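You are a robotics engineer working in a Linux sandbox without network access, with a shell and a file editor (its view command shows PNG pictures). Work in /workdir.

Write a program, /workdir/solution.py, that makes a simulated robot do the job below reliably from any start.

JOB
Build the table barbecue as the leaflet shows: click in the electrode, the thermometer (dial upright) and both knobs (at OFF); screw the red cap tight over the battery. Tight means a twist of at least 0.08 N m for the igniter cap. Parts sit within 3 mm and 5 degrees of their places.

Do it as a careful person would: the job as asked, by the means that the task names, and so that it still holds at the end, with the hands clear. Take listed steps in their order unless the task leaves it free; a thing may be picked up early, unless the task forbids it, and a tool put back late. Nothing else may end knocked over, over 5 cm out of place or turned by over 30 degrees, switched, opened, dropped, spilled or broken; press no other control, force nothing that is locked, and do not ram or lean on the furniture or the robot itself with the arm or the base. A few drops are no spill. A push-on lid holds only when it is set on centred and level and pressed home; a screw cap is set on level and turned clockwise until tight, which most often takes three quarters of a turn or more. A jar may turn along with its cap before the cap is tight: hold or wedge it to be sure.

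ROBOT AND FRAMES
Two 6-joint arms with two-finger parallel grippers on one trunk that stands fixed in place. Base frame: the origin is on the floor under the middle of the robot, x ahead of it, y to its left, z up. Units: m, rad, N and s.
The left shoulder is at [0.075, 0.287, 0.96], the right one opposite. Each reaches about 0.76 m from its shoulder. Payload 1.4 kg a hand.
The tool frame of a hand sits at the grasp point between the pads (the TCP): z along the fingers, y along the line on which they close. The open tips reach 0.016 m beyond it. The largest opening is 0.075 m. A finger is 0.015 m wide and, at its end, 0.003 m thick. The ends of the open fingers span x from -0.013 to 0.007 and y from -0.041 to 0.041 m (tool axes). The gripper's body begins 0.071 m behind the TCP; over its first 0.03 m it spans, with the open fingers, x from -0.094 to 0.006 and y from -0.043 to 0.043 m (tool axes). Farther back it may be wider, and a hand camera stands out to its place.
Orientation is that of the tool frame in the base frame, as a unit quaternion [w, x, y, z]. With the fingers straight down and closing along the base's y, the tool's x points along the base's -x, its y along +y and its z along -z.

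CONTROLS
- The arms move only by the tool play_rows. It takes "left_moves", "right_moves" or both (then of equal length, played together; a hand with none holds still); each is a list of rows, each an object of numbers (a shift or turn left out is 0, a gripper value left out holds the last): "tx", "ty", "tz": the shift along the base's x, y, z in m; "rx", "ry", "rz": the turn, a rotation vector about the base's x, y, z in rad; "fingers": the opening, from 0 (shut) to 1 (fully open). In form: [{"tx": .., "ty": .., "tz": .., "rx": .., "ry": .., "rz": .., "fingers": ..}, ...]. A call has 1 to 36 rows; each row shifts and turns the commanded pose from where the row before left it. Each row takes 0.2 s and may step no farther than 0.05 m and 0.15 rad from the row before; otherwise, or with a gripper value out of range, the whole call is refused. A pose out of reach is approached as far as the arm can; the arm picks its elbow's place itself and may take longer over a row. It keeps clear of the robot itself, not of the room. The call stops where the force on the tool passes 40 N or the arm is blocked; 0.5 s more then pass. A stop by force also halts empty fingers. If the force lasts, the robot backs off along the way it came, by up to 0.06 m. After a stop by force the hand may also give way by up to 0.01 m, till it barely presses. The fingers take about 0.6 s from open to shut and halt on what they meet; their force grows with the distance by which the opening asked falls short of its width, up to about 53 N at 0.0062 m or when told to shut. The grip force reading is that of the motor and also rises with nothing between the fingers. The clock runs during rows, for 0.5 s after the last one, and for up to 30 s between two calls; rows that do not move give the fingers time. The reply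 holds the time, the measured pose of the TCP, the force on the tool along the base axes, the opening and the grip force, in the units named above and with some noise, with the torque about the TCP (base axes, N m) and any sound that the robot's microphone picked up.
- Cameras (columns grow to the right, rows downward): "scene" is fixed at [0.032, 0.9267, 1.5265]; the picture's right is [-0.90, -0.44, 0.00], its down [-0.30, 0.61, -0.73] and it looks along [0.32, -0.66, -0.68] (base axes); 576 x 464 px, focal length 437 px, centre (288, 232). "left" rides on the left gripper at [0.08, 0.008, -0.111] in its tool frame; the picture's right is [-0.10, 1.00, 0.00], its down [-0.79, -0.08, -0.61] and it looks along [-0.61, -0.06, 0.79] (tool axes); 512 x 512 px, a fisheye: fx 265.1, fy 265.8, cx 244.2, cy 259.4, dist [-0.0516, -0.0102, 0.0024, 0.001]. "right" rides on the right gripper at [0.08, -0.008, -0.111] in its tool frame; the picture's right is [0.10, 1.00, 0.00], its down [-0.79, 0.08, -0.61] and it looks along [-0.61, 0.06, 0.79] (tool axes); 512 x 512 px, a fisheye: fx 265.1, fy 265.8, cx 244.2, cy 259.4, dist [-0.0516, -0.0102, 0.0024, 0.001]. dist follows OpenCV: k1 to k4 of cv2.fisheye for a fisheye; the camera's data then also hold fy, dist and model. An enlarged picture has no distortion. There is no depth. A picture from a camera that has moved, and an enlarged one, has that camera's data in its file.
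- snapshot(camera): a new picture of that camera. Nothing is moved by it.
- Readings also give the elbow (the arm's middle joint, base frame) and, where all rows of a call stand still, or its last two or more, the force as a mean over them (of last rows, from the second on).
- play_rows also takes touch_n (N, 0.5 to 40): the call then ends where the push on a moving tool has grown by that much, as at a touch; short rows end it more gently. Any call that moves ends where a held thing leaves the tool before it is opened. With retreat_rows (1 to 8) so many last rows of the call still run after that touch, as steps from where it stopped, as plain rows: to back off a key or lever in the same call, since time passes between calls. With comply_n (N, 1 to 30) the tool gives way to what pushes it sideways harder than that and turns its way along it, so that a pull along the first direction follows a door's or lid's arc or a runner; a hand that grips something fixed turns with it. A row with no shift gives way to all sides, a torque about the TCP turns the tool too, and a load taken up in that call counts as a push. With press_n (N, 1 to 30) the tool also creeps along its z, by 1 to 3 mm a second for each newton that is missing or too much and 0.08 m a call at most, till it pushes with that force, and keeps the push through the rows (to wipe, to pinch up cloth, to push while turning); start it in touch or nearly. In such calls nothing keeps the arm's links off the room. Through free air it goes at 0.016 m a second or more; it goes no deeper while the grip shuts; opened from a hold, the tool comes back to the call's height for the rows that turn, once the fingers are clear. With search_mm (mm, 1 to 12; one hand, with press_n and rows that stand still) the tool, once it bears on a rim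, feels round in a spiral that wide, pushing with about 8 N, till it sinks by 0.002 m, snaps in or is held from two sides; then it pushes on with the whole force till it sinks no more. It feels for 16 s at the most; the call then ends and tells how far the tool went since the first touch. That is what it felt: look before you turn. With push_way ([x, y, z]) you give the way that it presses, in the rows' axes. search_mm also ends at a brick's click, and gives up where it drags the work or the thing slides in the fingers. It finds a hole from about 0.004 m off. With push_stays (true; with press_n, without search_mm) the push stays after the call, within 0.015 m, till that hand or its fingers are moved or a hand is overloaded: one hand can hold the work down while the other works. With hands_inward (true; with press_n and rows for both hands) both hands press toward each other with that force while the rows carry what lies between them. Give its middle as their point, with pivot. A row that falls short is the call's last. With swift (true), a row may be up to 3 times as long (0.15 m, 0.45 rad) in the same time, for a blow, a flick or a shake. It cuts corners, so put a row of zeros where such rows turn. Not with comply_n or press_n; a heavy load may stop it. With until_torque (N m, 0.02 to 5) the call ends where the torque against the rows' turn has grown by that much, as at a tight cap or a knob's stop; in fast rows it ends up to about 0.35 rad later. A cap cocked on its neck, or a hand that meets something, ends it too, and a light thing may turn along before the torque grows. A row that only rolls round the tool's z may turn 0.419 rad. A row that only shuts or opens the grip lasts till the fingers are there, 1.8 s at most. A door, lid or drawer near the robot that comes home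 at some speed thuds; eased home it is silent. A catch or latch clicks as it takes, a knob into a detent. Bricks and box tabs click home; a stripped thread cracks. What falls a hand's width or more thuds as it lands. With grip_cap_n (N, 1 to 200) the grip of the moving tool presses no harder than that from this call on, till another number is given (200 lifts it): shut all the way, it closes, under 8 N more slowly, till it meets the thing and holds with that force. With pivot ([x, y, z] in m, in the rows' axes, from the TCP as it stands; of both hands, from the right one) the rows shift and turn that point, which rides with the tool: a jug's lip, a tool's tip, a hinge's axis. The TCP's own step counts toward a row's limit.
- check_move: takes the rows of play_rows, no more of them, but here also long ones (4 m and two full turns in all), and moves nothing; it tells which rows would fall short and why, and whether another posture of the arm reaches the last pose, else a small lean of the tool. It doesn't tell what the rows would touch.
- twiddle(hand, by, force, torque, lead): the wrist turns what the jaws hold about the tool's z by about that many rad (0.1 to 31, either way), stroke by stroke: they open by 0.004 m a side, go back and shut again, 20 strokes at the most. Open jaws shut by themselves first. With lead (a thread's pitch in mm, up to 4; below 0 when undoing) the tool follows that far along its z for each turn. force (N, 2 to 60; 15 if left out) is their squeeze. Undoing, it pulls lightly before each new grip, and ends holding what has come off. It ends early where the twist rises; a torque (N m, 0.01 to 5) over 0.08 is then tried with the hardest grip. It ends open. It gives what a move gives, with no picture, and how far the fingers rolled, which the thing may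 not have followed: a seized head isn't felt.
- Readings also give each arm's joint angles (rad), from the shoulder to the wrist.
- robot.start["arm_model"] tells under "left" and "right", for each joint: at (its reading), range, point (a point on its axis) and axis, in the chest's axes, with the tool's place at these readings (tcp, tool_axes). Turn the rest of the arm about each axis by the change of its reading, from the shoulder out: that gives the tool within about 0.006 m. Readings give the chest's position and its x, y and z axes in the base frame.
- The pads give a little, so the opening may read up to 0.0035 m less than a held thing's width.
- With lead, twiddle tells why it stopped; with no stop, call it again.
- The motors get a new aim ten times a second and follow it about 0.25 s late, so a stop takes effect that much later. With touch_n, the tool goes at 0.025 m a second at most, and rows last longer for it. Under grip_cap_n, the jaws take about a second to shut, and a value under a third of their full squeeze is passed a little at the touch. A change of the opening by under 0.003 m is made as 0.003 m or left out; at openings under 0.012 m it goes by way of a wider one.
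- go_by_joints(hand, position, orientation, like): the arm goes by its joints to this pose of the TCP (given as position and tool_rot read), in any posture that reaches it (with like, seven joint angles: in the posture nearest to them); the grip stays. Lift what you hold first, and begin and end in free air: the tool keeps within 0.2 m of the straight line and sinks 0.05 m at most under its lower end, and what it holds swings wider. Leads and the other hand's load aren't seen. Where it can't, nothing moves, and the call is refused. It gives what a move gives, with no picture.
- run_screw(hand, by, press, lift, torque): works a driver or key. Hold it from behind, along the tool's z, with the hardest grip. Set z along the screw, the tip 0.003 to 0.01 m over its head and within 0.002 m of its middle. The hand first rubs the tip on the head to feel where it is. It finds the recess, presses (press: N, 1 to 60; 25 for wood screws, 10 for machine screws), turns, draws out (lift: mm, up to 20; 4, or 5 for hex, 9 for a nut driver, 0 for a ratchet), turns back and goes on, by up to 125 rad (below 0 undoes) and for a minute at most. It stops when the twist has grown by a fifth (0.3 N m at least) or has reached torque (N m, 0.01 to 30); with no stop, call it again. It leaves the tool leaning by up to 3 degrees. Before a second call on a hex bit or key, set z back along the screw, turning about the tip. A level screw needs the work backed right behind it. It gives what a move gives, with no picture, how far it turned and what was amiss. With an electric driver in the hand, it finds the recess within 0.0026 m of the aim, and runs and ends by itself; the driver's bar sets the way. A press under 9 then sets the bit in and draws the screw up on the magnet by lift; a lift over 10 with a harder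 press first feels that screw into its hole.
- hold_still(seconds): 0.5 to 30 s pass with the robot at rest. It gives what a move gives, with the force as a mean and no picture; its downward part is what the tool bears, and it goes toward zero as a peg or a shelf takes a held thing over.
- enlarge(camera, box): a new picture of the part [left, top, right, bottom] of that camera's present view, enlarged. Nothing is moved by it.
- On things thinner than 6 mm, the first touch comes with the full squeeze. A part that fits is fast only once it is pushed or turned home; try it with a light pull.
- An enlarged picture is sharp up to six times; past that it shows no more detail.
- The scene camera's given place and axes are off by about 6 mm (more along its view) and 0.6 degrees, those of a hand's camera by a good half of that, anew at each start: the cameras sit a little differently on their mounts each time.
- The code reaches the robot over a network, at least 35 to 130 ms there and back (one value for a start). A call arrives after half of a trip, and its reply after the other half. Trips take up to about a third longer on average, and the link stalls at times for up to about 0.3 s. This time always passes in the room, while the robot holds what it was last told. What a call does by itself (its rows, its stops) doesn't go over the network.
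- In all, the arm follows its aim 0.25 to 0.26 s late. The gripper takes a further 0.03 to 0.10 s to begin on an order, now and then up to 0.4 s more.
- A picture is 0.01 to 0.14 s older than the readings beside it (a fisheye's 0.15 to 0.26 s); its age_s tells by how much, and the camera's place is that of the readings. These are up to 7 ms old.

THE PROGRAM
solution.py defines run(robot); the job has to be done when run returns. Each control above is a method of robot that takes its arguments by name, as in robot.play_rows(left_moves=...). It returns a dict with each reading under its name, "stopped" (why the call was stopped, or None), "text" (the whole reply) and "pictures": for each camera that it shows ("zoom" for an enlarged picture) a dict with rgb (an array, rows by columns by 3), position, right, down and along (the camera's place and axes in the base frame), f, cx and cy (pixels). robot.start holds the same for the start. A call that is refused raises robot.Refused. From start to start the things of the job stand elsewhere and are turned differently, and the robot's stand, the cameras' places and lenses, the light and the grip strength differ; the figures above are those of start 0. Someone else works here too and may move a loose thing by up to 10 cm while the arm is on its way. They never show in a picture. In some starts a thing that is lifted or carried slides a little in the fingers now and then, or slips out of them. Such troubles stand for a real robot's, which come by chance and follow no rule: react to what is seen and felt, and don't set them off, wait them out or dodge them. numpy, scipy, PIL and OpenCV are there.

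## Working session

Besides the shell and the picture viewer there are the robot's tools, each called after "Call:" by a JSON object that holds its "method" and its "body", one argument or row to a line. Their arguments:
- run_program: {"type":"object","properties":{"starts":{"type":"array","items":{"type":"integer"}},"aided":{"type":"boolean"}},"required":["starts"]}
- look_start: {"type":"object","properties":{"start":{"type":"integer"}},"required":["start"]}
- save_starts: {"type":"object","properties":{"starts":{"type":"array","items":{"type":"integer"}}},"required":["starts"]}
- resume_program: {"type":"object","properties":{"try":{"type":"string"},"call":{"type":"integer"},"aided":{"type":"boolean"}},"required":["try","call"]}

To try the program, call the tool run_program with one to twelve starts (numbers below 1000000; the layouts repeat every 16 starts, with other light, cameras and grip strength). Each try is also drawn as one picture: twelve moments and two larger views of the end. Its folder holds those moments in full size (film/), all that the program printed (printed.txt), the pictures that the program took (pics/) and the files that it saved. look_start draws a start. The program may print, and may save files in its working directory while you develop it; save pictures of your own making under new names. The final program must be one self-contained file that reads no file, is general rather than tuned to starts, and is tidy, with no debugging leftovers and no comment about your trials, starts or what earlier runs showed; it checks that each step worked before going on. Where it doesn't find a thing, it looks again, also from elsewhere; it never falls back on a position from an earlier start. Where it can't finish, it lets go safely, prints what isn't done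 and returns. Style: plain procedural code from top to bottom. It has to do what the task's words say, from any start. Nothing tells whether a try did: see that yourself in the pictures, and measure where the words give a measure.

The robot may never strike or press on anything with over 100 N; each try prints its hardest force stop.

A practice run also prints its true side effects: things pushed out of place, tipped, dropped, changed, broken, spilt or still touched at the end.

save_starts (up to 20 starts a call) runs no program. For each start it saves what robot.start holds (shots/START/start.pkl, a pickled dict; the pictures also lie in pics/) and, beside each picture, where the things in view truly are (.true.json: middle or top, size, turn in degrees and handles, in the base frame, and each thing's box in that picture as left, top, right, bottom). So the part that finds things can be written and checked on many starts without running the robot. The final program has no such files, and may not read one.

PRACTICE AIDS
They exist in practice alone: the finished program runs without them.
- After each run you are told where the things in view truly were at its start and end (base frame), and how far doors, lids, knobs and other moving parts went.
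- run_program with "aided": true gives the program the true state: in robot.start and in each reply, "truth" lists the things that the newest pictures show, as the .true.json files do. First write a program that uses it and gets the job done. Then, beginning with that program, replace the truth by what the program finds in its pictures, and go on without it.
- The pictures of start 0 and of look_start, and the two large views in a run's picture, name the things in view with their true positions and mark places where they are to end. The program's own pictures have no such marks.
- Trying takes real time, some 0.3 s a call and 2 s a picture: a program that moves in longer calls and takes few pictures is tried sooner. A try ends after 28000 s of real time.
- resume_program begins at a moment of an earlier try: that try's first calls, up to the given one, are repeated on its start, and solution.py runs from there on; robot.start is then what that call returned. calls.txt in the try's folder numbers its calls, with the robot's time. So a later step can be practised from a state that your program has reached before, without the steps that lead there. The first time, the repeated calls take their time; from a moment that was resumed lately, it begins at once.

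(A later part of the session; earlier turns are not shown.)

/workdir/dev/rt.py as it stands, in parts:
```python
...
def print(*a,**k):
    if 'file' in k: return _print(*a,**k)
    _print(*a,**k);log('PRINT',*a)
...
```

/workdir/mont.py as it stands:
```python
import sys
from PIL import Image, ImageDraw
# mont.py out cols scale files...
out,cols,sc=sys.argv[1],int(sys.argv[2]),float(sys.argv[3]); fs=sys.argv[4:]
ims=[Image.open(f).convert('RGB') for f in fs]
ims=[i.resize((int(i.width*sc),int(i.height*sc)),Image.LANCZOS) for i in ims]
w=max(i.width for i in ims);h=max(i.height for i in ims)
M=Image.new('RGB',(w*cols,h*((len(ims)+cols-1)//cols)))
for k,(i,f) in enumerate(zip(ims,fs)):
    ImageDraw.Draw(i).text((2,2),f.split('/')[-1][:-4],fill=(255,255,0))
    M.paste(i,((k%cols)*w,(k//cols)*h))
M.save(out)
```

```bash
cd /workdir; cat src/l_turn.py src/m_job.py; cat dev/rt.py; cat lg; cat dev/ov.sh
```

```text
# ---------------------------------------------------------------- turning what stands in its seat

THREAD = 2 * MM
TIGHT = 0.13


def orbit(name, tool, angles):
    """The poses of a tool when it has gone round the upright axis of a thing by these angles."""
    point = where(name)[:3, 3]
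    return np.array([shift(*point) @ spin(a) @ shift(*-point) @ tool for a in angles])


def free_turn(name, hand, tool, wanted):
    """How much of a turn round the thing the arm has room for, starting from this pose."""
    angles = np.linspace(0, wanted, 2 + int(abs(wanted) / 0.05))
    tools = orbit(name, tool, angles)
    q = joints_for(hand, tools)
    dots = hand_at(NODES[name]["width"] + 0.01)["shell"]["dots"]
    room = np.minimum(arm_room(hand, q) / 0.1, clearance(carry(tools, dots), obstacles(name)) / 0.004)
    fine = (room >= min(room[0], 1)) & (clearance(forearm_points(hand, np.nan_to_num(q)), room_bodies()) > 0.01)
    return angles[max(np.argmin(np.r_[fine, False]) - 1, 0)]


def go_round(name, hand, angle, sink=0.0, pace=0.7):
    shares = np.linspace(0, 1, 2 + int(abs(angle) / 0.03))
    tools = orbit(name, where(hand), angle * shares)
    tools[:, 2, 3] -= sink * shares
    if drive(hand, joints_for(hand, tools), pace, 2):
        raise Trouble("the hand was stopped while it turned")


def reach_back(name, hand, grip, angle):
    """Opens, goes back round the thing and lines up on it again; grip is the tool's pose in the thing's frame."""
    set_fingers(hand, NODES[name]["width"] + 0.012)
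    go_round(name, hand, free_turn(name, hand, where(hand), angle))
    for _ in range(2):
        observe(host_of(name), picture(hand))
        aim = where(name) @ grip
        aim = orbit(name, aim, [yaw_of(where(hand) @ inverse(aim))])[0]
        if home_in(hand, aim, inverse(grip)[None, :3, 3], MM, 2 * DEG, 9 * DEG, 3):
            break


def screw_tight(name, seat):
    """Turns the cap clockwise, stroke by stroke, till it resists with more than the twist that the leaflet asks for."""
    hand, arm = holder_of(name), ARMS[holder_of(name)]
    grip = pose(pointing(0), (0, 0, 0.024))
    set_node(name, "firebox", raised(seat, 0.003), doubt(0.3, 1, 0.5, 0), wander=doubt(0.3, 1, 0.5, 0))
    readings = []
    for stroke in range(24):
        room = -free_turn(name, hand, where(hand), -2.1 if stroke else -1.05)
        steps = int(np.ceil(room / 0.45))
        for step in range(steps):
            go_round(name, hand, -room / steps, THREAD * room / steps / (2 * np.pi))
            readings.append(arm["torque"][2])
            if len(readings) > 6 and np.median(readings[-3:]) > np.percentile(readings, 30) + TIGHT:
                return
        reach_back(name, hand, grip, 2.1)
        set_fingers(hand, 0, 30)
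        if abs(arm["gap"] - NODES[name]["width"]) > 4 * MM:
            raise Trouble("the fingers missed it")
    raise Trouble("it does not get tight")


def set_upright(name, seat):
    """Turns the thermometer in its grommet, in as many grips as it takes, till its dial is upright."""
    hand, node = holder_of(name), NODES[name]
    for _ in range(14):
        find_marks(name)
        wanted = -yaw_of(inverse(where("hood") @ seat) @ where(name))
        if abs(wanted) < 1.5 * DEG:
            return
        room = free_turn(name, hand, where(hand), wanted)
        if abs(room) > min(0.9 * abs(wanted), 0.1):
            go_round(name, hand, room)
        else:
            grip = inverse(node["T"])
            reparent(name, "hood")
            reach_back(name, hand, grip, -wanted - 0.1 * np.sign(wanted))
            shut_on(name, hand, dict(node, tool=inverse(where(name)) @ where(hand)))
    raise Trouble("its dial does not come upright")


# ---------------------------------------------------------------- the job

ATTEMPTS = 7


def seat_miss(name, seat):
    """How far a part is from its seat, as a share of the 3 mm and 5 degrees that are allowed."""
    facts, T = kind_of(name), inverse(where(host_of(name))) @ where(name)
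    middle = (facts["shell"]["low"] + facts["shell"]["high"]) / 2 * UP
    turned_by = min(norm(step_to(S, T)[3:]) for S in alike(facts, seat))
    return max(norm(carry(T, middle) - carry(seat, middle)) / (3 * MM),
               (tilt_of(T) if facts["turns"] == ROUND else turned_by) / (5 * DEG))


def check_seated(name, hand):
    """Looks at a part that was let go at its seat, and at its fellows; one that does not sit right has to be done again."""
    seen, lens = [look_at(name, hand), look_closely(name, hand)], picture(hand)
    if not any(seen) and observe(name, lens, boldness=2, tries=12, least=0.3) is False:
        lose(name)
        raise Trouble("it is not where it was put")
    for fellow in things(NODES[name]["kind"]):
        if NODES[fellow]["seat"] is not None and share_in_view(fellow, lens) > 0.4 and observe(fellow, lens):
            if seat_miss(fellow, NODES[fellow]["seat"]) > 1:
                NODES[fellow]["seat"] = None
    if NODES[name]["seat"] is None:
        raise Trouble("it does not sit right")


def put_in(name, seat, release):
    """Takes the held part to the pose in which it is let go at its seat, and makes it fast."""
    hand, host, node = holder_of(name), host_of(name), NODES[name]
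    feed_in(name, release)
    if name == "thermometer":
        set_upright(name, seat)
        release = seat
    if rule_of(name)["press"]:
        press_home(name, release)
    if name == "cap":
        screw_tight(name, release)
    node["seat"] = seat
    let_go(name, hand, host, 7 * MM)
    rest = min(alike(kind_of(name), seat), key=lambda T: norm(step_to(T, release)[3:]))
    if rule_of(name)["press"] or name == "cap":
        set_node(name, host, rest, SEATED)
        look_at(name, hand)
    else:
        node["T"] = node["T"] @ inverse(release) @ rest
        check_seated(name, hand)


def fit_part(name, seat):
    """Brings one part to its seat, by way of a push or a new grip where that is needed."""
    for _ in range(6):
        plan = plan_move(name, seat)
        if not holder_of(name):
            push = plan_push(name) if plan["cramped"] > 3.5 and NODES[name]["parent"] == "table" else dict(cost=NEVER)
            if push["cost"] < plan["cramped"] - 1.5:
                push_aside(name, push)
                continue
            if plan["cost"] >= NEVER:
                raise Trouble("there is no way to hold it")
            RIG["grip"] = plan
            if name == "cap" and NODES[name]["parent"] == "firebox":
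                grasp(name, plan)
                screw_tight(name, seat)
                NODES[name]["seat"] = seat
                return let_go(name, plan["hand"], "firebox", 7 * MM)
            take(name, plan)
            if plan["seated"] and NODES[name]["kind"] in MARKS:
                find_marks(name)
                plan = plan_move(name, seat)
        if plan["cost"] >= NEVER:
            set_down(name, *plan_rest(name))
        elif plan["seated"]:
            return put_in(name, seat, plan["pose"])
        else:
            set_down(name, plan["host"], plan["pose"])
    raise Trouble("no grip brings it to its seat")


def choose_part(kind_name, seat):
    """The part for a seat: one that is under way already, or else the handiest."""
    def loose():
        return [name for name in things(kind_name) if NODES[name]["seat"] is None]

    if LOST or not loose() or not things("firebox"):
        search(["firebox"] + names_of(kind_name) * (not loose()))
    if not loose() or not things("firebox"):
        raise Trouble("it is not to be found")
    names = [name for name in loose() if NODES[name]["parent"] != "table"] or loose()
    return names[0] if len(names) == 1 else min(names, key=lambda name: plan_move(name, seat)["cost"])


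def back_off(hand):
    """Opens a hand that holds nothing, and lifts it clear of what is near."""
    arm, name = ARMS[hand], load_of(hand)
    if name and arm["gap"] < NODES[name]["width"] - 6 * MM:
        lose(name)
    if not load_of(hand):
        set_fingers(hand, arm["gap"] + 0.008)
    for _ in range(5):
        above = raised(where(hand), 0.02)
        dots = arm_dots(hand, [true_joints(hand)])
        if dots[0, :, 2].min() > table_height() + 0.14 or not arm_room(hand, joints_for(hand, above)) > 0.02:
            return
        if clearance(dots + 0.02 * UP, room_bodies())[0] < 0.01 or glide(hand, above, 0.2, wait=0):
            return


def recover(kind_name, attempt):
    """After a mishap the grip that was tried is shunned, and the robot backs off and takes its bearings anew."""
    plan = RIG.pop("grip", None)
    if plan:
        facts = KINDS[kind_name]
        near = np.array([norm(step_to(T, facts["tools"][plan["way"]]) * (9, 9, 9, 1, 1, 1)) < 0.15 for T in facts["tools"]])
        facts["shunned"][HANDS.index(plan["hand"]), near] += 1.0
    hand = max(HANDS, key=lambda hand: norm(where(hand)[:3, 3] - PARKED[hand][:3, 3]))
    back_off(hand)
    if not LOST and things("firebox"):
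        scan_from(hand, middle_of("firebox"), 0.3 * attempt * (-1) ** attempt)
    if load_of(hand) and attempt % 2:
        set_down(load_of(hand), *plan_rest(load_of(hand)))


def open_seats():
    """The seats that are still empty, in the leaflet's order; of those for one kind, the far ones come first."""
    ahead = where("firebox")[0, :3] if "firebox" in NODES else np.zeros(3)
    return [(kind_name, seat) for kind_name, rule in SEATS.items()
            for seat in sorted(rule["seats"], key=lambda seat: -round(ahead[0]) * seat[0, 3])
            if not any(np.array_equal(NODES[name]["seat"], seat) for name in things(kind_name))]


def assemble():
    """Fills seat after seat; a mishap is followed by a new attempt, till one kind of part has had too many."""
    mishaps = dict.fromkeys(SEATS, 0)
    for _ in range(60):
        if not open_seats():
            return
        kind_name, seat = open_seats()[0]
        try:
            fit_part(choose_part(kind_name, seat), seat)
            RIG.pop("grip", None)
        except Trouble as trouble:
            print(f"{kind_name}: {trouble}")
            try:
                recover(kind_name, mishaps[kind_name])
            except Trouble as further:
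                print(f"{kind_name}: {further}")
            mishaps[kind_name] += 1
            if mishaps[kind_name] >= ATTEMPTS + len(SEATS[kind_name]["seats"]):
                return


def clear_hands():
    for hand in sorted(HANDS, key=lambda hand: -norm(where(hand)[:3, 3] - PARKED[hand][:3, 3])):
        for step in (back_off, lambda hand: load_of(hand) and set_down(load_of(hand), *plan_rest(load_of(hand))),
                     lambda hand: travel(hand, PARKED[hand], False)):
            try:
                step(hand)
            except Trouble as trouble:
                print(f"{hand} hand: {trouble}")


def run(robot):
    RIG["robot"] = robot
    describe_kinds()
    begin_belief(robot.start)
    for hand in HANDS:
        find_own_fingers(hand, dict(ARMS[hand]["lens"], hand=hand))
    try:
        find_stand()
        survey((0, 0.5, -0.5), set(missing()) - {"rack"})
        RIG["surveyed"] = True
        assemble()
    except Trouble as trouble:
        print(trouble)
    clear_hands()
    undone = [kind_name for kind_name, _ in open_seats()]
    print("Not done: " + ", ".join(undone) if undone else "The barbecue is built.")
import glob,pickle,time,sys,json,traceback,os
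for _f in sorted(glob.glob('/workdir/src/[a-z]_*.py')): exec(compile(open(_f).read(),_f,'exec'))
exec(open('/workdir/dev/truth.py').read())
np.set_printoptions(precision=1,suppress=True,linewidth=170)
DEV=dict(calls=0,t=0,truth={},depth=0,pic=0,t0=time.time(),seat=None)
def log(*a):
    with open('log.txt','a') as f: print(f"{DEV['calls']:4d} {DEV['t']:5.0f}"+' '*DEV['depth'],*a,file=f)
def fmt(s): return ' '.join(f'{v:.1f}' for v in s[:3]/MM)+' |'+' '.join(f'{v:.1f}' for v in s[3:]/DEG)
class Proxy:
    def __init__(s,r): s.r=r;s.start=r.start;s.Refused=r.Refused
    def __getattr__(s,n):
        def f(**k):
            rep=getattr(s.r,n)(**k);DEV['calls']+=1;DEV['t']=rep.get('time_s',DEV['t']);DEV['last']=rep
            if rep.get('truth'): DEV['truth']=rep['truth']
            DEV.setdefault('rec',[]).append((DEV['calls'],n,k,{a:b for a,b in rep.items() if a not in('pictures','truth')}))
            if n not in('snapshot','enlarge'):
                h=k.get('hand') or ('left' if 'left_moves' in k else 'right');ex={a:b for a,b in k.items() if 'moves' not in a}
                odd={a:b for a,b in rep.items() if not a.startswith(('left_','right_','chest','stops so','stopped in','hardest')) and 'joints allow' not in a and a not in('text','pictures','time_s','truth') and b}
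                DEV['odd']={a:str(b)[:70] for a,b in odd.items() if a!='stopped'};odd={a:str(b)[:90] for a,b in odd.items()}
                if not DEV.get('quiet'): log('.',n[:4],h[0],len(k.get(h+'_moves',[])),ex or '',np.array(rep[h+'_position'])*1000,'F',np.round(rep.get(h+'_mean force',rep[h+'_force']),1),'g',rep[h+'_finger_gap'],odd or '')
            return rep
        return f
def traced(name,show=lambda *a,**k:'',after=None):
    g=globals();f=g[name]
    def w(*a,**k):
        log(name.upper(),show(*a,**k));DEV['depth']+=1
        try:
            r=f(*a,**k)
            if after: after(r,*a,**k)
            return r
        except Trouble as e: log('TROUBLE',name,e);raise
        finally: DEV['depth']-=1
    g[name]=w
_picture=picture
def flush_picture():
    l=DEV.pop('lens',None)
    if l is None: return
    os.makedirs('ov',exist_ok=True);C=l['C']
    im=l['rgb'].copy();sc=1.5 if 'dist' in l else 1.0
    im=cv2.resize(im,None,fx=sc,fy=sc,interpolation=cv2.INTER_CUBIC)
    for u,col in l['marks']:
        u=(u*sc).astype(int);im[u[:,1],u[:,0]]=col
    if 'dist' in l: im=im[30:560,40:710]
    cv2.imwrite(f"ov/{l['n']:04d}.png",im[...,::-1])
    pickle.dump(l['state'],open(f"ov/{l['n']:04d}.pkl",'wb'))
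def state(): return pickle.dumps(dict(NODES=NODES,ARMS={h:{k:(v if k!='lens' else {a:b for a,b in v.items() if a not in('rgb','tones')}) for k,v in a.items()} for h,a in ARMS.items()},BELIEF=BELIEF,RIG={k:v for k,v in RIG.items() if k not in('robot','views')}))
def picture(hand,around=None):
    flush_picture();l=_picture(hand,around);l['n']=DEV['calls']
    DEV['lens']=dict(l,C=where(hand+' camera'),marks=[],state=(dict(l,truth=DEV['truth']),state()));return l
_sight=sight
def sight(*a,**k):
    DEV['fit']=r=_sight(*a,**k);return r
_observe=observe
def observe(name,lens,*a,**k):
    cam=lens['hand']+' camera';before=inverse(where(cam))@where(name);r=_observe(name,lens,*a,**k);f=DEV['fit'];C=where(cam)
    if r is not None:
        log('see',name,lens.get('n'),'W' if 'dist' in lens else 'Z',r,f"{f['score']:.2f} {f['count']}",fmt(step_to(C@before,where(name))))
        if DEV.get('lens',{}).get('n')==lens.get('n'):
            B=inverse(C);e=edge_points(lens,kind_of(name)['mesh'],B@where(name),[(m,B@S) for m,S in in_the_way(name)],3)
            DEV['lens']['marks'].append((e['pixel'],(255,0,0) if not r else (255,255,0) if name in('firebox',) else (255,0,255)))
    return r
def true_rel(name,host):
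    T={}
    for n in(name,host):
        c=[t for t in DEV['truth'] if truth_kind(t)==NODES[n]['kind']]
        if not c: return None
        T[n]=min((truth_pose(t) for t in c),key=lambda A:norm(A[:3,3]-(inverse(where('table'))@where(n))[:3,3]))
    return inverse(T[host])@T[name]
def tell(name,seat):
    T=true_rel(name,host_of(name))
    log('SEAT',name,'believed',fmt(seat_error(name,seat)),' true','' if T is None else f"{(T[:3,3]-seat[:3,3])/MM} tilt {tilt_of(T)/DEG:.0f} yaw {wrap(yaw_of(T)-yaw_of(seat))/DEG:.0f}")
def save(tag):
    log('friction',*[ARMS[h]['friction']/DEG*10 for h in HANDS]);flush_picture();os.makedirs('st',exist_ok=True);open(f"st/{DEV['calls']}.pkl",'wb').write(state());log('SAVE',tag,f"real {time.time()-DEV['t0']:.0f}")
def restore(path):
    d=pickle.load(open(path,'rb'))
    RIG['surveyed']=True
    for k,v in d.items(): globals()[k].update(v)
    for n in things(): NODES[n].setdefault('seat',None)
    for a in ARMS.values(): a.setdefault('flank',np.zeros(6));a.setdefault('lag',np.zeros(6))
    DEV['calls']=int(os.path.basename(path)[:-4])
traced('travel',lambda h,T,*a,**k:f'{h} {np.round(T[:3,3]*1000)} tilt {180-tilt_of(T)/DEG:.0f}')
traced('take',lambda n,p:f"{n} {p['hand']} cost {p['cost']:.1f}",lambda r,n,p:(log('held',fmt(step_to(inverse(p['tool']),NODES[n]['T']))),save('took '+n)))
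traced('set_down',lambda n,h,s:f'{n} {h} {s[:3,3]*1000}',lambda r,n,*a:save('down '+n))
traced('put_in',lambda n,s,r:n+f' roll {tilt_of(r)/DEG:.0f}',lambda r,n,s,_:(tell(n,s),save('put '+n)))
for _n in('push_aside','set_upright','screw_tight','press_home','find_marks','check_seated','lose','search','back_off','recover','find_firebox_anew','reach_back'): traced(_n,lambda a,*b,**k:a if isinstance(a,(str,list)) else '')
_print=print
def print(*a,**k):
    if 'file' in k: return _print(*a,**k)
    _print(*a,**k);log('PRINT',*a)
_assemble=assemble
def assemble():
    log('FOUND',*['%s %.0f/%.0f;'%((n,)+truth_error(NODES[n]['kind'],where(n))) for n in things() if n!='stand' and NODES[n]['parent']=='table'],'stand',(where('stand')[:2,3]-ROOM[layout()]-np.array([.0124,.0064]))/MM,'MISSING',missing())
    for h in HANDS: log(h,ARMS[h]['errors'][:9]/DEG,fmt(step_to(ARMS[h]['mount'],NODES[h+' camera']['T'])))
    pickle.dump(DEV.get('cands'),open('cands.pkl','wb'));save('survey');_assemble()
whole=run
_las=look_at_seat
def look_at_seat(n,s,*a,**k): r=_las(n,s,*a,**k);tell(n,s);return r
traced('let_go',lambda n,*a:n)
def _wrap_aim(name):
    f=globals()[name]
    def w(hand,aim,points,*a,**k):
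        old=DEV.get('aim');DEV['aim']=aim;c=DEV['calls'];b=offset_to(hand,aim,points);DEV['depth']+=2
        try: r=f(hand,aim,points,*a,**k)
        finally: DEV['depth']-=2;DEV['aim']=old
        log(name,DEV['calls']-c,'calls',-b/MM,'->',-offset_to(hand,aim,points)/MM,'rot',step_to(aim,where(hand))[3:]/DEG);return r
    globals()[name]=w
_wrap_aim('home_in');_wrap_aim('lower')
_shove=shove
def shove(hand,points,move,wrist=(0,0,0)):
    q0=DEV.get('quiet');DEV['quiet']=True;p=carry(where(hand),points).mean(0);_shove(hand,points,move,wrist);DEV['quiet']=q0;aim=DEV.get('aim')
    log('>',move/MM,*(['w',np.array(wrist)/DEG] if any(wrist) else []),'did',(carry(where(hand),points).mean(0)-p)/MM,*(['at',-offset_to(hand,aim,points)/MM] if aim is not None else []),'F',ARMS[hand]['force'],DEV['odd'] or '')
def aided_start(robot,s):
    begin_belief(robot.start);enter_truth(all_truth(s),s,2)
    for h in HANDS: log('fingers',h,find_own_fingers(h,dict(ARMS[h]['lens'],hand=h)))
    for i,(h,x,y,turn) in enumerate([('left',-.24,0,0),('left',-.37,-.13,-.4),('left',-.36,.28,0),('left',-.22,-.02,-.9),('right',-.25,-.05,.3),('right',-.36,-.2,0),('right',-.17,-.26,0)]):
        travel(h,view_of(h,carry(where('stand'),np.array([x,y,.03])),turn));l=picture(h)
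        observe('firebox',l,1,16 if i in(0,4) else 5)
        for k in('grate','hood','cap','knob','cup','tent'):
            for n in things(k): observe(n,l)
        log('fingers',h,find_own_fingers(h,l))
    for h in HANDS: log(h,ARMS[h]['errors'][:9]/DEG,fmt(step_to(ARMS[h]['mount'],NODES[h+' camera']['T'])))
    save('survey')
def dev_run(robot,job):
    RIG['robot']=Proxy(robot);describe_kinds()
    try: job(RIG['robot'])
    except Exception: log(traceback.format_exc());print(traceback.format_exc()[-60:])
    finally: flush_picture();pickle.dump(DEV.get('rec'),open('rec.pkl','wb'))
def layout(): return int(os.getcwd().split('start')[-1].split('_')[0])%16
def restore_ov(run,n):
    l,st=pickle.load(open(glob.glob(f'/workdir/runs/{run}*')[0]+f'/ov/{n:04d}.pkl','rb'))
    for k,v in pickle.loads(st).items(): globals()[k].update(v)
    DEV['calls']=n

def mid_of(k,T): return carry(T,(KINDS[k]['shell']['low']+KINDS[k]['shell']['high'])/2)
def truth_error(k,T):
    TT=[(truth_kind(t),raised(truth_pose(t),.74)) for t in list(DEV['truth'])+all_truth(layout())]
    if things('firebox') and k!='firebox': T=next(A for a,A in TT if a=='firebox')@inverse(where('firebox'))@T
    c=[A for a,A in TT if a==k]
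    if not c: return np.nan,np.nan
    A=min(c,key=lambda A:norm(mid_of(k,A)-mid_of(k,T)));lie=abs(A[2,2])<.9
    return norm(mid_of(k,A)-mid_of(k,T))/MM,(np.arccos(np.clip(A[:3,2]@T[:3,2],-1,1)) if KINDS[k]['turns']==ROUND else min(norm(step_to(T,B)[3:]) for B in alike(KINDS[k],A)))/DEG
def REPORT(name,lens,r):
    k=name.split()[0];e,a=truth_error(k,r['T'])
    log('cand',name,lens.get('n'),'Z' if 'box' in lens else 'W',f"m {r['merit']:.2f} s {r['score']:.2f} c {r['colour']:.2f} b {r['bare']:.2f} v {r['shown']:.2f} err {e:.0f} {a:.0f}")
    DEV.setdefault('cands',[]).append(dict(name=name,n=lens.get('n'),zoom='box' in lens,e=e,a=a,**{k:r[k] for k in('merit','score','colour','bare','shown','T','guess')}))
_scan=scan
def scan(h):
    _scan(h);log('stand now',(where('stand')[:2,3]-ROOM[layout()]-np.array([.0124,.0064]))/MM,'missing',len(missing()))

_choose=choose_part
def choose_part(k,s):
    try: return _choose(k,s)
    except Trouble:
        save('notfound');raise RuntimeError('not found '+k)
#!/bin/bash
# lg RUN [from] [to] : condensed log
f=$(ls -d /workdir/runs/$1*|head -1)/log.txt
awk -v a=${2:-0} -v b=${3:-99999} '($1+0>=a && $1+0<=b) || $1 !~ /^[0-9]+$/' $f | sed 's/  */ /g; s/\[ /[/g; s/ \]/]/g' | cut -c1-${W:-150}
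#!/bin/bash
# overview of runs
for d in /workdir/runs/$1*; do b=$(basename $d); echo "== $b"; W=${W:-260} /workdir/lg $b | grep -E 'FOUND|PRINT|LOSE|Error|PUSH|SAVE put|SAVE notf' | sed 's/SAVE put/+/; s/ real [0-9]*//' | awk '/ \+ /{printf "%s(%s) ", $4, $1; next} {print ""; print}' | grep -v '^$'; done
```

```bash
cd /workdir; W=170 ./lg 041_start36 200 420 | grep -v '^[0-9 ]*> ' | head -220
```

```text
 202 310 CHECK_SEATED cup
 203 310 see firebox 203 W True 0.65 714 -1.0 1.5 -0.9 |0.2 0.2 0.1
 203 310 see cup 203 W True 0.78 244 0.3 3.8 0.3 |2.9 0.3 -0.2
 204 310 see cup 204 Z True 0.61 245 2.2 0.7 1.0 |2.5 0.3 -0.1
 205 310 see cup 205 W True 0.66 223 0.2 -0.2 -0.7 |0.1 0.2 -0.1
 205 310 TROUBLE check_seated it does not sit right
 205 310 TROUBLE put_in it does not sit right
 205 310 PRINT cup: it does not sit right
 205 310 RECOVER cup
 205 310 BACK_OFF left
 207 313 TRAVEL left [514. 212. 949.] tilt 11
 209 317 see firebox 209 W True 0.63 1024 0.6 0.1 0.3 |0.0 -0.1 0.1
 209 317 see stand 209 W True 0.63 106 -0.3 0.6 -1.1 |0.1 0.1 -0.0
 209 317 stand now [2.4 -9.2] missing 0
 209 317 TAKE cup left cost 0.1
 209 317 TRAVEL left [512. 257. 895.] tilt 9
 211 321 see firebox 211 W True 0.62 876 1.5 0.7 0.4 |0.1 -0.2 -0.2
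 211 321 see cup 211 W True 0.71 363 -2.2 1.3 -0.7 |-1.6 -1.4 -0.1
 212 321 see cup 212 Z True 0.63 361 -2.0 -0.3 1.2 |0.3 1.0 0.5
 213 323 home_in 1 calls [4.6 -3.9 -0.4] -> [0.9 0.8 0.2] rot [0.7 0.5 0.5]
 215 327 see cup 215 Z True 0.55 233 0.2 1.3 0.6 |0.5 0.1 -0.2
 215 327 home_in 0 calls [0.1 -0.4 2.] -> [0.1 -0.4 2.] rot [-0.3 0.1 0.5]
 218 332 lower 3 calls [0.1 -0.4 14.] -> [0.5 0.2 0.2] rot [-0.2 -0.2 0.4]
 222 337 see cup 222 Z True 0.48 372 -0.2 0.2 0.0 |-0.2 -0.1 -0.8
 222 337 held 0.2 -0.2 -1.1 |0.1 0.2 0.8
 222 337 friction [1.4 2.7 0.7 5. 4.1 4.5] [0.9 3.5 0.9 5. 4.2 4.5]
 222 337 SAVE took cup real 233
 222 337 PUT_IN cup roll 0
 222 337 TRAVEL left [509. 255. 894.] tilt 15
 224 339 see firebox 224 W True 0.64 754 1.8 0.1 0.6 |-0.0 -0.3 -0.0
 224 339 see cup 224 W True 0.53 323 0.3 -0.4 -0.3 |0.1 0.1 0.0
 224 339 SEAT cup believed 0.6 -1.1 100.5 |0.3 -0.3 -0.2 true [1.6 -1.6 101.5] tilt 0 yaw -180
 225 339 see firebox 225 W True 0.64 756 -0.5 0.3 -0.2 |0.0 0.1 0.0
 225 339 see cup 225 W True 0.55 320 0.1 -0.1 -0.2 |-0.1 0.1 0.1
 225 339 SEAT cup believed 1.1 -1.4 100.5 |0.1 -0.3 -0.1 true [1.6 -1.6 101.5] tilt 0 yaw -180
 225 339 home_in 0 calls [1.1 -1.4 -0.] -> [1.1 -1.4 -0.] rot [0.1 -0.3 -0.1]
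 227 345 see firebox 227 W True 0.64 449 -0.6 0.1 -0.0 |-0.0 0.1 0.0
 227 345 see cup 227 W True 0.62 189 -0.0 0.4 0.4 |-0.1 0.0 -0.1
 227 345 SEAT cup believed 0.9 -0.9 15.8 |-0.3 -0.3 -0.2 true [1.6 -1.6 16.5] tilt 0 yaw -180
 230 349 home_in 3 calls [0.9 -0.8 3.8] -> [0.4 -0.2 -0.6] rot [-0.2 -0. -0.2]
 231 349 see firebox 231 W True 0.63 426 0.3 -0.2 0.5 |-0.0 -0.1 -0.1
 231 349 see cup 231 W True 0.65 157 -0.1 0.3 0.3 |-0.0 0.0 -0.0
 231 349 SEAT cup believed 0.1 0.3 11.2 |-0.2 0.1 -0.1 true [0.7 0.4 11.5] tilt 0 yaw -180
 231 349 home_in 0 calls [0. 0.3 -0.8] -> [0. 0.3 -0.8] rot [-0.3 0.1 -0.1]
 238 358 lower 7 calls [0. 0.3 15.2] -> [0.7 -0. 2.1] rot [-0.3 -0.3 -0.3]
 239 358 see firebox 239 W True 0.59 316 0.1 0.4 -0.3 |0.1 -0.0 -0.0
 239 358 SEAT cup believed 0.6 -0.4 -1.5 |-0.4 -0.3 -0.3 true [1.6 -0.6 0.5] tilt 0 yaw -180
 239 358 LET_GO cup
 242 365 CHECK_SEATED cup
 243 365 see firebox 243 W True 0.61 873 0.1 0.5 -0.0 |0.1 -0.0 -0.0
 243 365 see cup 243 W True 0.70 343 1.5 -1.2 0.4 |-1.7 -0.8 0.5
 244 365 see cup 244 Z True 0.63 342 -1.5 0.2 0.4 |1.0 1.2 -0.2
 245 365 see cup 245 W True 0.67 344 0.5 0.1 -0.1 |-0.1 -0.1 0.1
 245 365 SEAT cup believed 1.0 -1.4 -0.9 |-1.1 0.2 0.1 true [1.6 -0.6 0.5] tilt 0 yaw -180
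 245 365 friction [1. 2.2 0.8 5. 4.1 4.5] [0.9 3.5 0.9 5. 4.2 4.5]
 245 365 SAVE put cup real 253
 245 365 TAKE burner 1 right cost 4.6
 245 365 TRAVEL right [572. -212. 788.] tilt 20
 245 365 TRAVEL left [220. 480. 970.] tilt 0
 248 379 see burner 1 248 W True 0.58 237 0.1 -1.4 -0.8 |-0.1 -0.0 -0.3
 249 379 see burner 1 249 Z True 0.50 239 0.3 0.3 0.0 |-0.0 -0.1 0.1
 249 379 home_in 0 calls [0.7 -0.2 -2.1] -> [0.7 -0.2 -2.1] rot [0.1 -0. 0.2]
 251 381 see burner 1 251 Z True 0.47 224 0.3 0.5 0.2 |-0.0 -0.1 0.1
 251 381 home_in 0 calls [0.5 -0.7 0.7] -> [0.5 -0.7 0.7] rot [0. -0.3 0.2]
 254 385 lower 3 calls [0.5 -0.7 12.7] -> [-1.5 0.1 0.] rot [-0.3 0. 0.3]
 258 390 see burner 1 258 Z False 0.42 238 0.0 0.0 0.0 |0.0 0.0 -0.0
 258 390 see burner 1 258 Z False 0.43 236 0.0 0.0 0.0 |0.0 0.0 -0.0
 258 390 TROUBLE take it has shifted in the fingers
 258 390 PRINT burner: it has shifted in the fingers
 258 390 RECOVER burner
 258 390 BACK_OFF right
 261 395 TRAVEL right [442. 154. 960.] tilt 40
 263 399 see firebox 263 W True 0.59 759 4.4 -2.6 1.1 |-0.0 -0.2 -0.4
 263 399 see stand 263 W True 0.74 122 -0.2 -0.8 -0.4 |0.1 0.1 -0.1
 263 399 stand now [2.1 -9.4] missing 0
 263 399 PRINT burner: there is no place to set it down
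 263 399 RECOVER burner
 263 399 BACK_OFF right
 263 399 LOSE burner 1
 264 402 SEARCH ['firebox']
 264 402 TRAVEL left [451. 149. 947.] tilt 6
 264 402 TRAVEL right [230. -490. 890.] tilt 0
 268 412 see firebox 268 W True 0.63 965 -1.3 1.6 -0.2 |0.2 0.1 0.2
 268 412 see stand 268 W True 0.72 111 -0.1 -0.1 0.4 |0.0 -0.0 0.0
 268 412 cand burner 1 268 W m 0.64 s 0.46 c 0.51 b -0.07 v 0.99 err 7 7
 269 412 cand burner 1 269 Z m 0.49 s 0.32 c 0.44 b 0.20 v 0.99 err 12 9
 269 412 cand burner 1 268 W m 0.37 s 0.30 c 0.30 b -0.17 v 1.00 err 350 129
 269 412 cand burner 1 268 W m 0.28 s 0.25 c 0.29 b -0.29 v 1.00 err 315 129
 269 412 stand now [2.1 -9.4] missing 1
 269 412 TRAVEL left [424. 157. 945.] tilt 0
 271 417 see firebox 271 W True 0.60 940 -1.7 -0.5 -1.1 |-0.1 0.2 0.1
 271 417 see stand 271 W True 0.76 50 0.0 0.1 -0.6 |0.1 0.0 -0.0
 271 417 cand burner 1 271 W m 0.45 s 0.31 c 0.40 b -0.05 v 0.91 err 335 129
 271 417 cand burner 1 271 W m 0.33 s 0.29 c 0.25 b -0.20 v 1.00 err 513 129
 271 417 cand burner 1 271 W m 0.45 s 0.28 c 0.44 b 0.02 v 0.87 err 712 128
 271 417 stand now [2.1 -9.4] missing 1
 271 417 TRAVEL left [482. 162. 947.] tilt 11
 273 423 see firebox 273 W True 0.64 893 0.3 -1.2 -0.2 |-0.1 0.0 -0.3
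 273 423 see stand 273 W True 0.86 74 -0.3 -1.1 -0.1 |0.1 0.0 -0.3
 273 423 cand burner 1 273 W m 0.22 s 0.27 c 0.02 b -0.22 v 1.00 err 158 1
 273 423 cand burner 1 273 W m 0.22 s 0.22 c 0.30 b -0.40 v 1.00 err 312 130
 273 423 cand burner 1 273 W m 0.34 s 0.27 c 0.28 b -0.16 v 1.00 err 374 129
 273 423 stand now [2. -9.5] missing 1
 273 423 TAKE burner 2 right cost 4.9
 273 423 TRAVEL right [638. -265. 787.] tilt 30
 273 423 TRAVEL left [220. 480. 970.] tilt 0
 276 435 see burner 2 276 W True 0.58 212 -1.2 -1.4 -1.2 |-0.0 0.2 -0.4
 277 435 see burner 2 277 Z True 0.49 212 0.1 0.3 0.4 |-0.0 -0.0 0.2
 277 435 home_in 0 calls [0.2 -0.3 2.7] -> [0.2 -0.3 2.7] rot [-0.3 -0.1 1.]
 279 437 see burner 2 279 Z False 0.44 243 0.0 0.0 0.0 |0.0 -0.0 -0.0
 279 437 home_in 0 calls [0.4 -0.2 0.5] -> [0.4 -0.2 0.5] rot [-0.1 0.3 -0.6]
 282 441 lower 3 calls [0.4 -0.2 12.5] -> [0.9 -0.1 0.5] rot [-0.1 -0.2 -0.7]
 286 446 TROUBLE take it slipped out
 286 446 PRINT burner: it slipped out
 286 446 RECOVER burner
 286 446 BACK_OFF right
 286 446 LOSE burner 2
 292 454 SEARCH ['firebox', 'burner 1', 'burner 2']
 292 454 TRAVEL right [549. -263. 920.] tilt 40
 295 459 see stand 295 W True 0.70 213 -1.7 1.2 -1.1 |0.0 0.1 0.2
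 295 459 see tent 2 295 W True 0.59 210 0.0 2.7 -0.0 |0.1 -0.0 -0.1
 295 459 cand burner 1 295 W m 0.83 s 0.61 c 0.55 b 0.73 v 1.00 err 8 1
 296 459 cand burner 1 296 Z m 0.76 s 0.54 c 0.54 b 0.76 v 1.00 err 7 2
 296 459 cand burner 2 295 W m 0.53 s 0.34 c 0.46 b 0.53 v 1.00 err 9 8
 297 459 cand burner 2 297 Z m 0.44 s 0.29 c 0.38 b 0.38 v 1.00 err 9 7
 297 459 cand burner 2 295 W m 0.16 s 0.22 c 0.25 b -0.52 v 1.00 err 224 89
 297 459 cand burner 2 295 W m 0.42 s 0.32 c 0.31 b -0.10 v 0.92 err 288 94
 297 459 stand now [2.2 -9.3] missing 1
 297 459 TRAVEL right [515. -319. 920.] tilt 40
 299 464 see firebox 299 W True 0.50 516 -4.9 -1.1 -6.5 |-0.3 0.4 0.2
 299 464 see stand 299 W True 0.66 122 -1.6 1.8 -0.4 |-0.0 -0.0 0.3
 299 464 see rack 299 W True 0.74 175 1.1 1.5 1.9 |-0.2 -0.2 -0.0
 299 464 see burner 1 299 W True 0.58 220 -0.4 0.9 -0.1 |0.0 0.0 -0.0
 299 464 see thermometer 299 W True 0.66 133 0.2 -0.1 -0.3 |-0.3 -0.2 0.3
 299 464 cand burner 2 299 W m 0.51 s 0.35 c 0.39 b 0.36 v 1.00 err 18 6
 300 464 cand burner 2 300 Z m 0.45 s 0.31 c 0.34 b 0.59 v 1.00 err 14 7
 300 464 cand burner 2 299 W m 0.16 s 0.23 c 0.21 b -0.52 v 1.00 err 218 89
 300 464 cand burner 2 299 W m 0.13 s 0.24 c -0.24 b -0.03 v 1.00 err 232 90
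 300 464 stand now [1.9 -8.7] missing 1
 300 464 TRAVEL right [617. -209. 920.] tilt 40
 304 474 see stand 304 W True 0.69 105 2.1 -0.4 1.8 |0.3 -0.0 -0.3
 304 474 see burner 1 304 W True 0.59 245 -0.8 0.9 -1.3 |0.1 0.1 -0.1
 304 474 cand burner 2 304 W m 0.25 s 0.22 c 0.07 b 0.45 v 0.95 err 26 174
 304 474 cand burner 2 304 W m 0.36 s 0.27 c 0.43 b -0.27 v 0.84 err 301 103
 304 474 cand burner 2 304 W m 0.11 s 0.20 c 0.07 b -0.38 v 1.00 err 216 83
 304 474 stand now [1.9 -8.9] missing 1
 304 474 TRAVEL left [501. 188. 955.] tilt 11
 304 474 TRAVEL right [230. -490. 890.] tilt 0
 308 485 see firebox 308 W True 0.62 1069 -1.3 1.7 -0.3 |0.2 0.2 0.1
 308 485 see stand 308 W True 0.65 115 -0.2 -0.3 0.0 |-0.0 0.0 -0.1
 308 485 cand burner 2 308 W m 0.00 s 0.57 c 0.28 b 0.06 v 0.53 err 681 108
 308 485 cand burner 2 308 W m 0.00 s 0.38 c -0.39 b -0.23 v 0.73 err 724 108
 308 485 cand burner 2 308 W m 0.00 s 0.57 c 0.36 b -0.01 v 0.32 err 649 107
 308 485 stand now [1.8 -8.8] missing 1
 308 485 TRAVEL left [508. 185. 953.] tilt 17
 310 490 see firebox 310 W True 0.67 873 3.7 -0.9 1.3 |-0.1 -0.5 -0.3
 310 490 see stand 310 W True 0.84 81 -0.4 -1.6 0.4 |0.0 0.0 -0.3
 310 490 cand burner 2 310 W m 0.20 s 0.25 c 0.02 b -0.21 v 1.00 err 153 178
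 310 490 cand burner 2 310 W m 0.21 s 0.28 c 0.08 b -0.34 v 1.00 err 186 4
 310 490 cand burner 2 310 W m 0.10 s 0.21 c -0.20 b -0.09 v 1.00 err 72 121
 310 490 stand now [1.6 -8.9] missing 1
 310 490 TRAVEL left [410. 44. 913.] tilt 0
 312 494 see firebox 312 W True 0.59 492 -3.1 3.0 0.1 |0.3 0.2 0.4
 312 494 see stand 312 W True 0.85 76 -0.1 -0.4 0.1 |0.0 0.0 -0.1
 312 494 see tent 3 312 W True 0.72 213 -0.5 0.2 -0.4 |0.1 0.0 0.1
 312 494 see battery 312 W True 0.65 58 0.2 -1.0 1.4 |-0.2 0.0 -0.3
 312 494 see knob 1 312 W True 0.67 122 0.8 -0.3 -0.7 |0.0 -0.1 0.3
 312 494 cand burner 2 312 W m 0.64 s 0.45 c 0.48 b 0.16 v 1.00 err 5 7
 313 494 cand burner 2 313 Z m 0.45 s 0.29 c 0.41 b 0.26 v 1.00 err 6 9
 313 494 cand burner 2 312 W m 0.36 s 0.29 c 0.32 b -0.21 v 1.00 err 328 129
 313 494 cand burner 2 312 W m 0.35 s 0.29 c 0.34 b -0.25 v 1.00 err 296 92
 313 494 stand now [1.5 -9.] missing 1
 313 494 TRAVEL left [419. 491. 914.] tilt 0
 315 501 see firebox 315 W True 0.61 292 -0.2 1.4 -1.0 |0.2 -0.0 -0.1
 315 501 see stand 315 W False 0.53 97 -0.0 0.0 0.0 |0.0 -0.0 0.0
 315 501 see hood 315 W True 0.68 144 0.3 -0.2 -0.1 |-0.0 -0.0 -0.1
 315 501 see grate 1 315 W True 0.67 940 0.0 -0.5 -0.1 |0.0 -0.0 0.0
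 315 501 see grate 2 315 W True 0.65 1094 -0.2 -0.4 0.1 |0.0 0.0 0.0
 315 501 cand burner 2 315 W m 0.22 s 0.20 c 0.25 b -0.29 v 1.00 err 874 129
 315 501 cand burner 2 315 W m 0.33 s 0.28 c 0.26 b -0.18 v 1.00 err 703 128
 315 501 cand burner 2 315 W m 0.31 s 0.27 c 0.30 b -0.23 v 1.00 err 815 128
 315 501 stand now [1.6 -9.1] missing 1
 315 501 TRAVEL left [543. 465. 950.] tilt 23
 317 505 see firebox 317 W True 0.64 233 -2.4 2.1 -1.9 |0.2 0.3 -0.1
 317 505 see stand 317 W False 0.54 92 0.0 0.0 0.0 |0.0 -0.0 0.0
 317 505 see hood 317 W True 0.63 226 -1.0 2.5 1.6 |0.2 0.0 0.3
 317 505 cand burner 2 317 W m 0.00 s 0.61 c 0.21 b 0.17 v 0.64 err 642 104
 317 505 cand burner 2 317 W m 0.43 s 0.51 c -0.01 b -0.25 v 0.83 err 659 178
 317 505 cand burner 2 317 W m -0.00 s 0.20 c 0.03 b -0.77 v 0.77 err 895 178
 317 505 stand now [1.7 -8.9] missing 1
 317 505 TRAVEL right [472. 47. 966.] tilt 34
 317 505 TRAVEL left [220. 480. 970.] tilt 0
 321 515 see firebox 321 W True 0.57 755 1.4 1.1 1.8 |0.2 -0.2 0.1
 321 515 see stand 321 W True 0.71 159 -0.2 0.7 -0.4 |0.0 0.0 0.1
 321 515 see tent 3 321 W True 0.63 232 0.3 0.0 -0.0 |-0.0 -0.0 0.1
 321 515 cand burner 2 321 W m 0.25 s 0.19 c 0.21 b -0.10 v 0.87 err 410 128
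 321 515 cand burner 2 321 W m 0.20 s 0.22 c 0.56 b -0.82 v 0.88 err 915 105
 321 515 cand burner 2 321 W m 0.26 s 0.23 c 0.26 b -0.25 v 1.00 err 477 127
 321 515 stand now [1.7 -8.8] missing 1
 321 515 TRAVEL right [402. -3. 916.] tilt 6
 323 520 see firebox 323 W True 0.55 345 -2.8 1.0 -0.5 |0.0 0.2 0.3
 323 520 see stand 323 W True 0.76 120 0.2 -0.9 -0.2 |-0.0 0.0 -0.1
 323 520 see battery 323 W True 0.79 50 -0.2 -0.5 0.4 |-0.0 0.0 0.8
 323 520 cand burner 2 323 W m 0.63 s 0.43 c 0.52 b 0.27 v 1.00 err 11 7
 324 520 cand burner 2 324 Z m 0.43 s 0.30 c 0.37 b -0.03 v 1.00 err 17 8
 324 520 cand burner 2 323 W m 0.35 s 0.31 c 0.23 b -0.19 v 1.00 err 385 127
 324 520 cand burner 2 323 W m 0.32 s 0.27 c 0.30 b -0.23 v 1.00 err 465 127
 324 520 stand now [1.8 -8.9] missing 1
 324 520 TRAVEL right [528. -101. 944.] tilt 29
 326 525 see firebox 326 W True 0.58 621 -0.0 0.4 0.6 |0.1 -0.0 0.1
 326 525 see stand 326 W True 0.73 121 -0.2 0.5 -0.2 |0.0 -0.0 0.1
 326 525 see tent 1 326 W True 0.63 222 0.1 0.3 -0.1 |-0.0 -0.0 0.1
 326 525 see tent 2 326 W True 0.74 177 0.7 1.1 -0.6 |0.1 -0.1 -0.0
 326 525 cand burner 2 326 W m 0.64 s 0.46 c 0.44 b 0.55 v 1.00 err 8 7
 327 525 cand burner 2 327 Z m 0.49 s 0.37 c 0.31 b 0.47 v 1.00 err 15 8
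 327 525 cand burner 2 326 W m 0.18 s 0.22 c 0.25 b -0.47 v 1.00 err 195 2
 327 525 cand burner 2 326 W m 0.36 s 0.27 c 0.23 b 0.05 v 0.87 err 62 4
 327 525 stand now [1.8 -8.9] missing 1
 327 525 TRAVEL right [425. -182. 913.] tilt 0
 329 531 see firebox 329 W True 0.54 533 -1.1 -1.3 -2.3 |-0.2 0.1 0.1
```

```bash
cd /workdir; python - <<'E'
import pickle,numpy as np
r=pickle.load(open('runs/041_start36/rec.pkl','rb'))
for c,n,k,rep in r:
    if (252<=c<=264 or 280<=c<=288) and n=='play_rows':
        h='left' if 'left_moves' in k else 'right'
        print(c,h,len(k[h+'_moves']),{a:b for a,b in k.items() if 'moves' not in a},np.round(np.array(rep[h+'_position'])*1000,1),rep[h+'_force'],rep[h+'_finger_gap'],rep[h+'_gripper_force'],rep.get('heard'),rep['stopped'])
E
python mont.py v/a.png 3 0.8 runs/041_start36/ov/0251.png runs/041_start36/ov/0258.png runs/041_start36/ov/0263.png runs/041_start36/ov/0279.png runs/041_start36/ov/0286.png runs/041_start36/ov/0297.png
```

```text
252 right 3 {} [ 571.4 -209.5  764. ] [-2.7, -0.7, 1.1] 0.0337 0.1 None None
253 right 3 {} [ 574.1 -208.6  759.4] [-4.0, -2.2, 0.9] 0.0337 0.0 None None
254 right 3 {} [ 568.9 -209.6  754.2] [1.7, 0.4, 6.0] 0.0337 0.0 None None
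255 right 2 {'grip_cap_n': 30} [ 569.3 -209.9  754.1] [-0.5, -0.4, 3.7] 0.0189 28.6 None None
256 right 5 {} [ 568.9 -209.3  773. ] [0.0, 0.0, -1.7] 0.0189 28.1 None None
257 right 3 {} [ 568.  -209.6  784.1] [2.5, -0.1, -1.7] 0.0189 28.7 None None
259 right 4 {} [ 569.  -209.5  805.3] [0.3, 0.1, -3.0] 0.0189 28.3 None None
260 right 4 {} [ 568.9 -210.2  825.3] [-0.5, -0.1, -2.3] 0.02 0.8 None None
261 right 4 {} [ 571.4 -209.6  830. ] [-2.8, 0.2, -1.0] 0.0 39.6 None stopped in row 1 (right hand): the held thing left the tool; the commanded pose is now the measured one
262 right 20 {} [437.8 151.5 958.7] [-0.2, -1.5, -0.9] 0.0 39.0 None None
264 right 2 {'grip_cap_n': 200} [437.4 152.2 961.3] [0.0, 0.9, 1.0] 0.0081 0.1 None None
280 right 3 {} [ 636.5 -262.4  760.3] [-0.2, -0.3, 1.4] 0.034 0.1 None None
281 right 3 {} [ 636.2 -262.3  754.9] [0.8, 0.2, 0.7] 0.034 0.1 None None
282 right 3 {} [ 638.5 -262.5  753.4] [-5.0, 0.3, 1.1] 0.034 0.1 None None
283 right 2 {'grip_cap_n': 30} [ 639.4 -262.6  753.3] [-2.3, -0.2, 2.0] 0.0189 29.3 None None
284 right 5 {} [ 637.8 -262.6  773.7] [-0.8, -0.1, -1.8] 0.0189 29.5 None None
285 right 3 {} [ 640.8 -262.8  787.6] [-2.2, -0.4, -1.0] 0.0 39.0 None stopped in row 3 (right hand): the held thing left the tool; the commanded pose is now the measured one
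287 right 2 {'grip_cap_n': 200} [ 640.6 -262.4  787.4] [0.3, 0.1, 0.4] 0.0081 0.0 None None
288 right 4 {} [ 640.2 -262.   806.8] [0.7, -1.2, -1.0] 0.0081 0.1 None None
```

View /workdir/v/a.png

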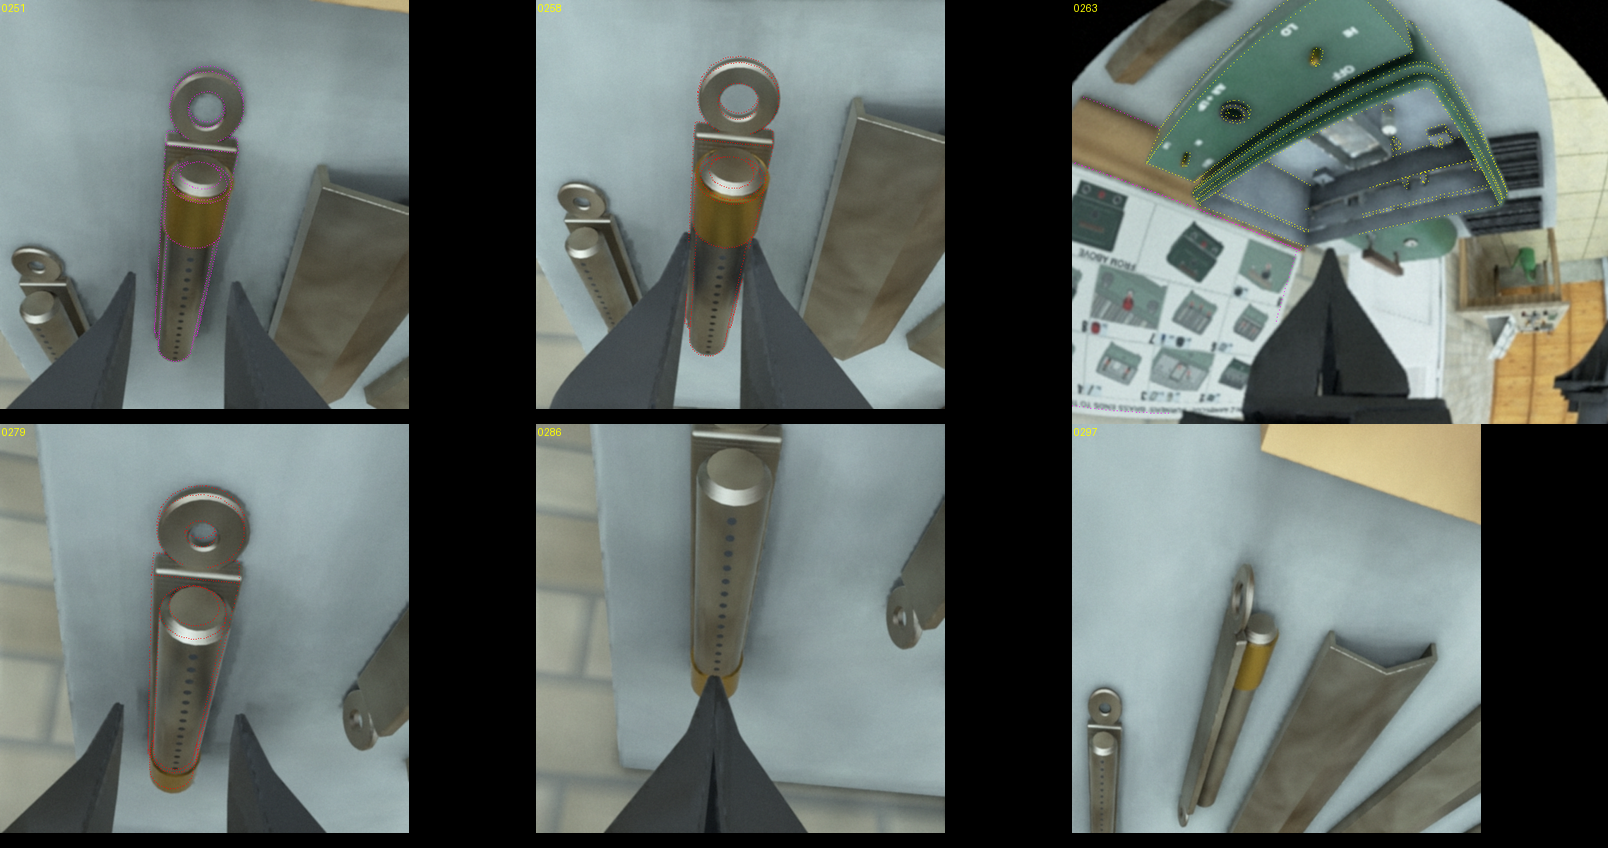

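```bash
cd /workdir; python - <<'E'
import pickle,numpy as np,glob,re,os
for d in sorted(glob.glob('runs/0[2-4]*')):
    if not os.path.exists(d+'/log.txt'): continue
    L=open(d+'/log.txt').read()
    takes=re.findall(r'TAKE (\w+)',L)
    n=[l[:11] for l in L.split('\n') if 'left the tool' in l]
    ev=[]
    if os.path.exists(d+'/rec.pkl'):
        r=pickle.load(open(d+'/rec.pkl','rb')) or []
        for c,nn,k,rep in r:
            if rep.get('stopped') and 'left the tool' in rep['stopped']:
                h='left' if 'left_moves' in k else 'right'
                ev.append((c,round(rep['time_s']),round(rep[h+'_position'][2]-.74,3)))
    print(d,len(takes),' '.join(t[:3] for t in takes),ev)
E
ls runs/041_start36; cat runs/041_start36/printed.txt | tail -30
```

```text
runs/021_start6 3 ele cup bur []
runs/022_start6 0  []
runs/023_start6 0  []
runs/024_start6 5 ele cup bur bur bur []
runs/025_start6 0  []
runs/026_start12 1 kno []
runs/026_start6 2 ten ten []
runs/027_start12 5 kno kno bat hoo the []
runs/027_start6 4 ten ten ten gra []
runs/028_start12 1 kno []
runs/028_start6 3 ele cup gra []
runs/029_start6 0  []
runs/030_start12 4 kno kno bat cap []
runs/030_start6 2 gra gra []
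runs/031_start12 1 cap []
runs/032_start12 1 cap []
runs/033_start12 0  []
runs/034_start12 0  [(448, 595, 0.119)]
runs/035_start12 0  []
runs/036_start12 0  []
runs/037_start17 0  []
runs/037_start22 0  []
runs/038_start17 0  []
runs/038_start21 0  []
runs/038_start22 0  []
runs/038_start30 0  []
runs/039_start17 0  []
runs/039_start21 0  []
runs/039_start22 0  []
runs/039_start30 0  []
runs/040_start32 6 ele ele cup cup bur bur []
runs/040_start35 4 ele ele ele cup [(166, 279, 0.238)]
runs/041_start33 15 ele ele ele cup bur bur bur bur ten ten ten ten ten ten ten []
runs/041_start36 9 ele ele ele cup cup bur bur bur bur [(261, 395, 0.09), (285, 446, 0.048)]
calls.txt
cands.pkl
film
film.png
log.txt
ov
pics
printed.txt
rec.pkl
solution.py
st
cup: it does not sit right
burner: it has shifted in the fingers
burner: there is no place to set it down
burner: it slipped out
burner: it has shifted in the fingers
burner: it has shifted in the fingers
>", line 154, in choose_part
RuntimeError: not found burner
```

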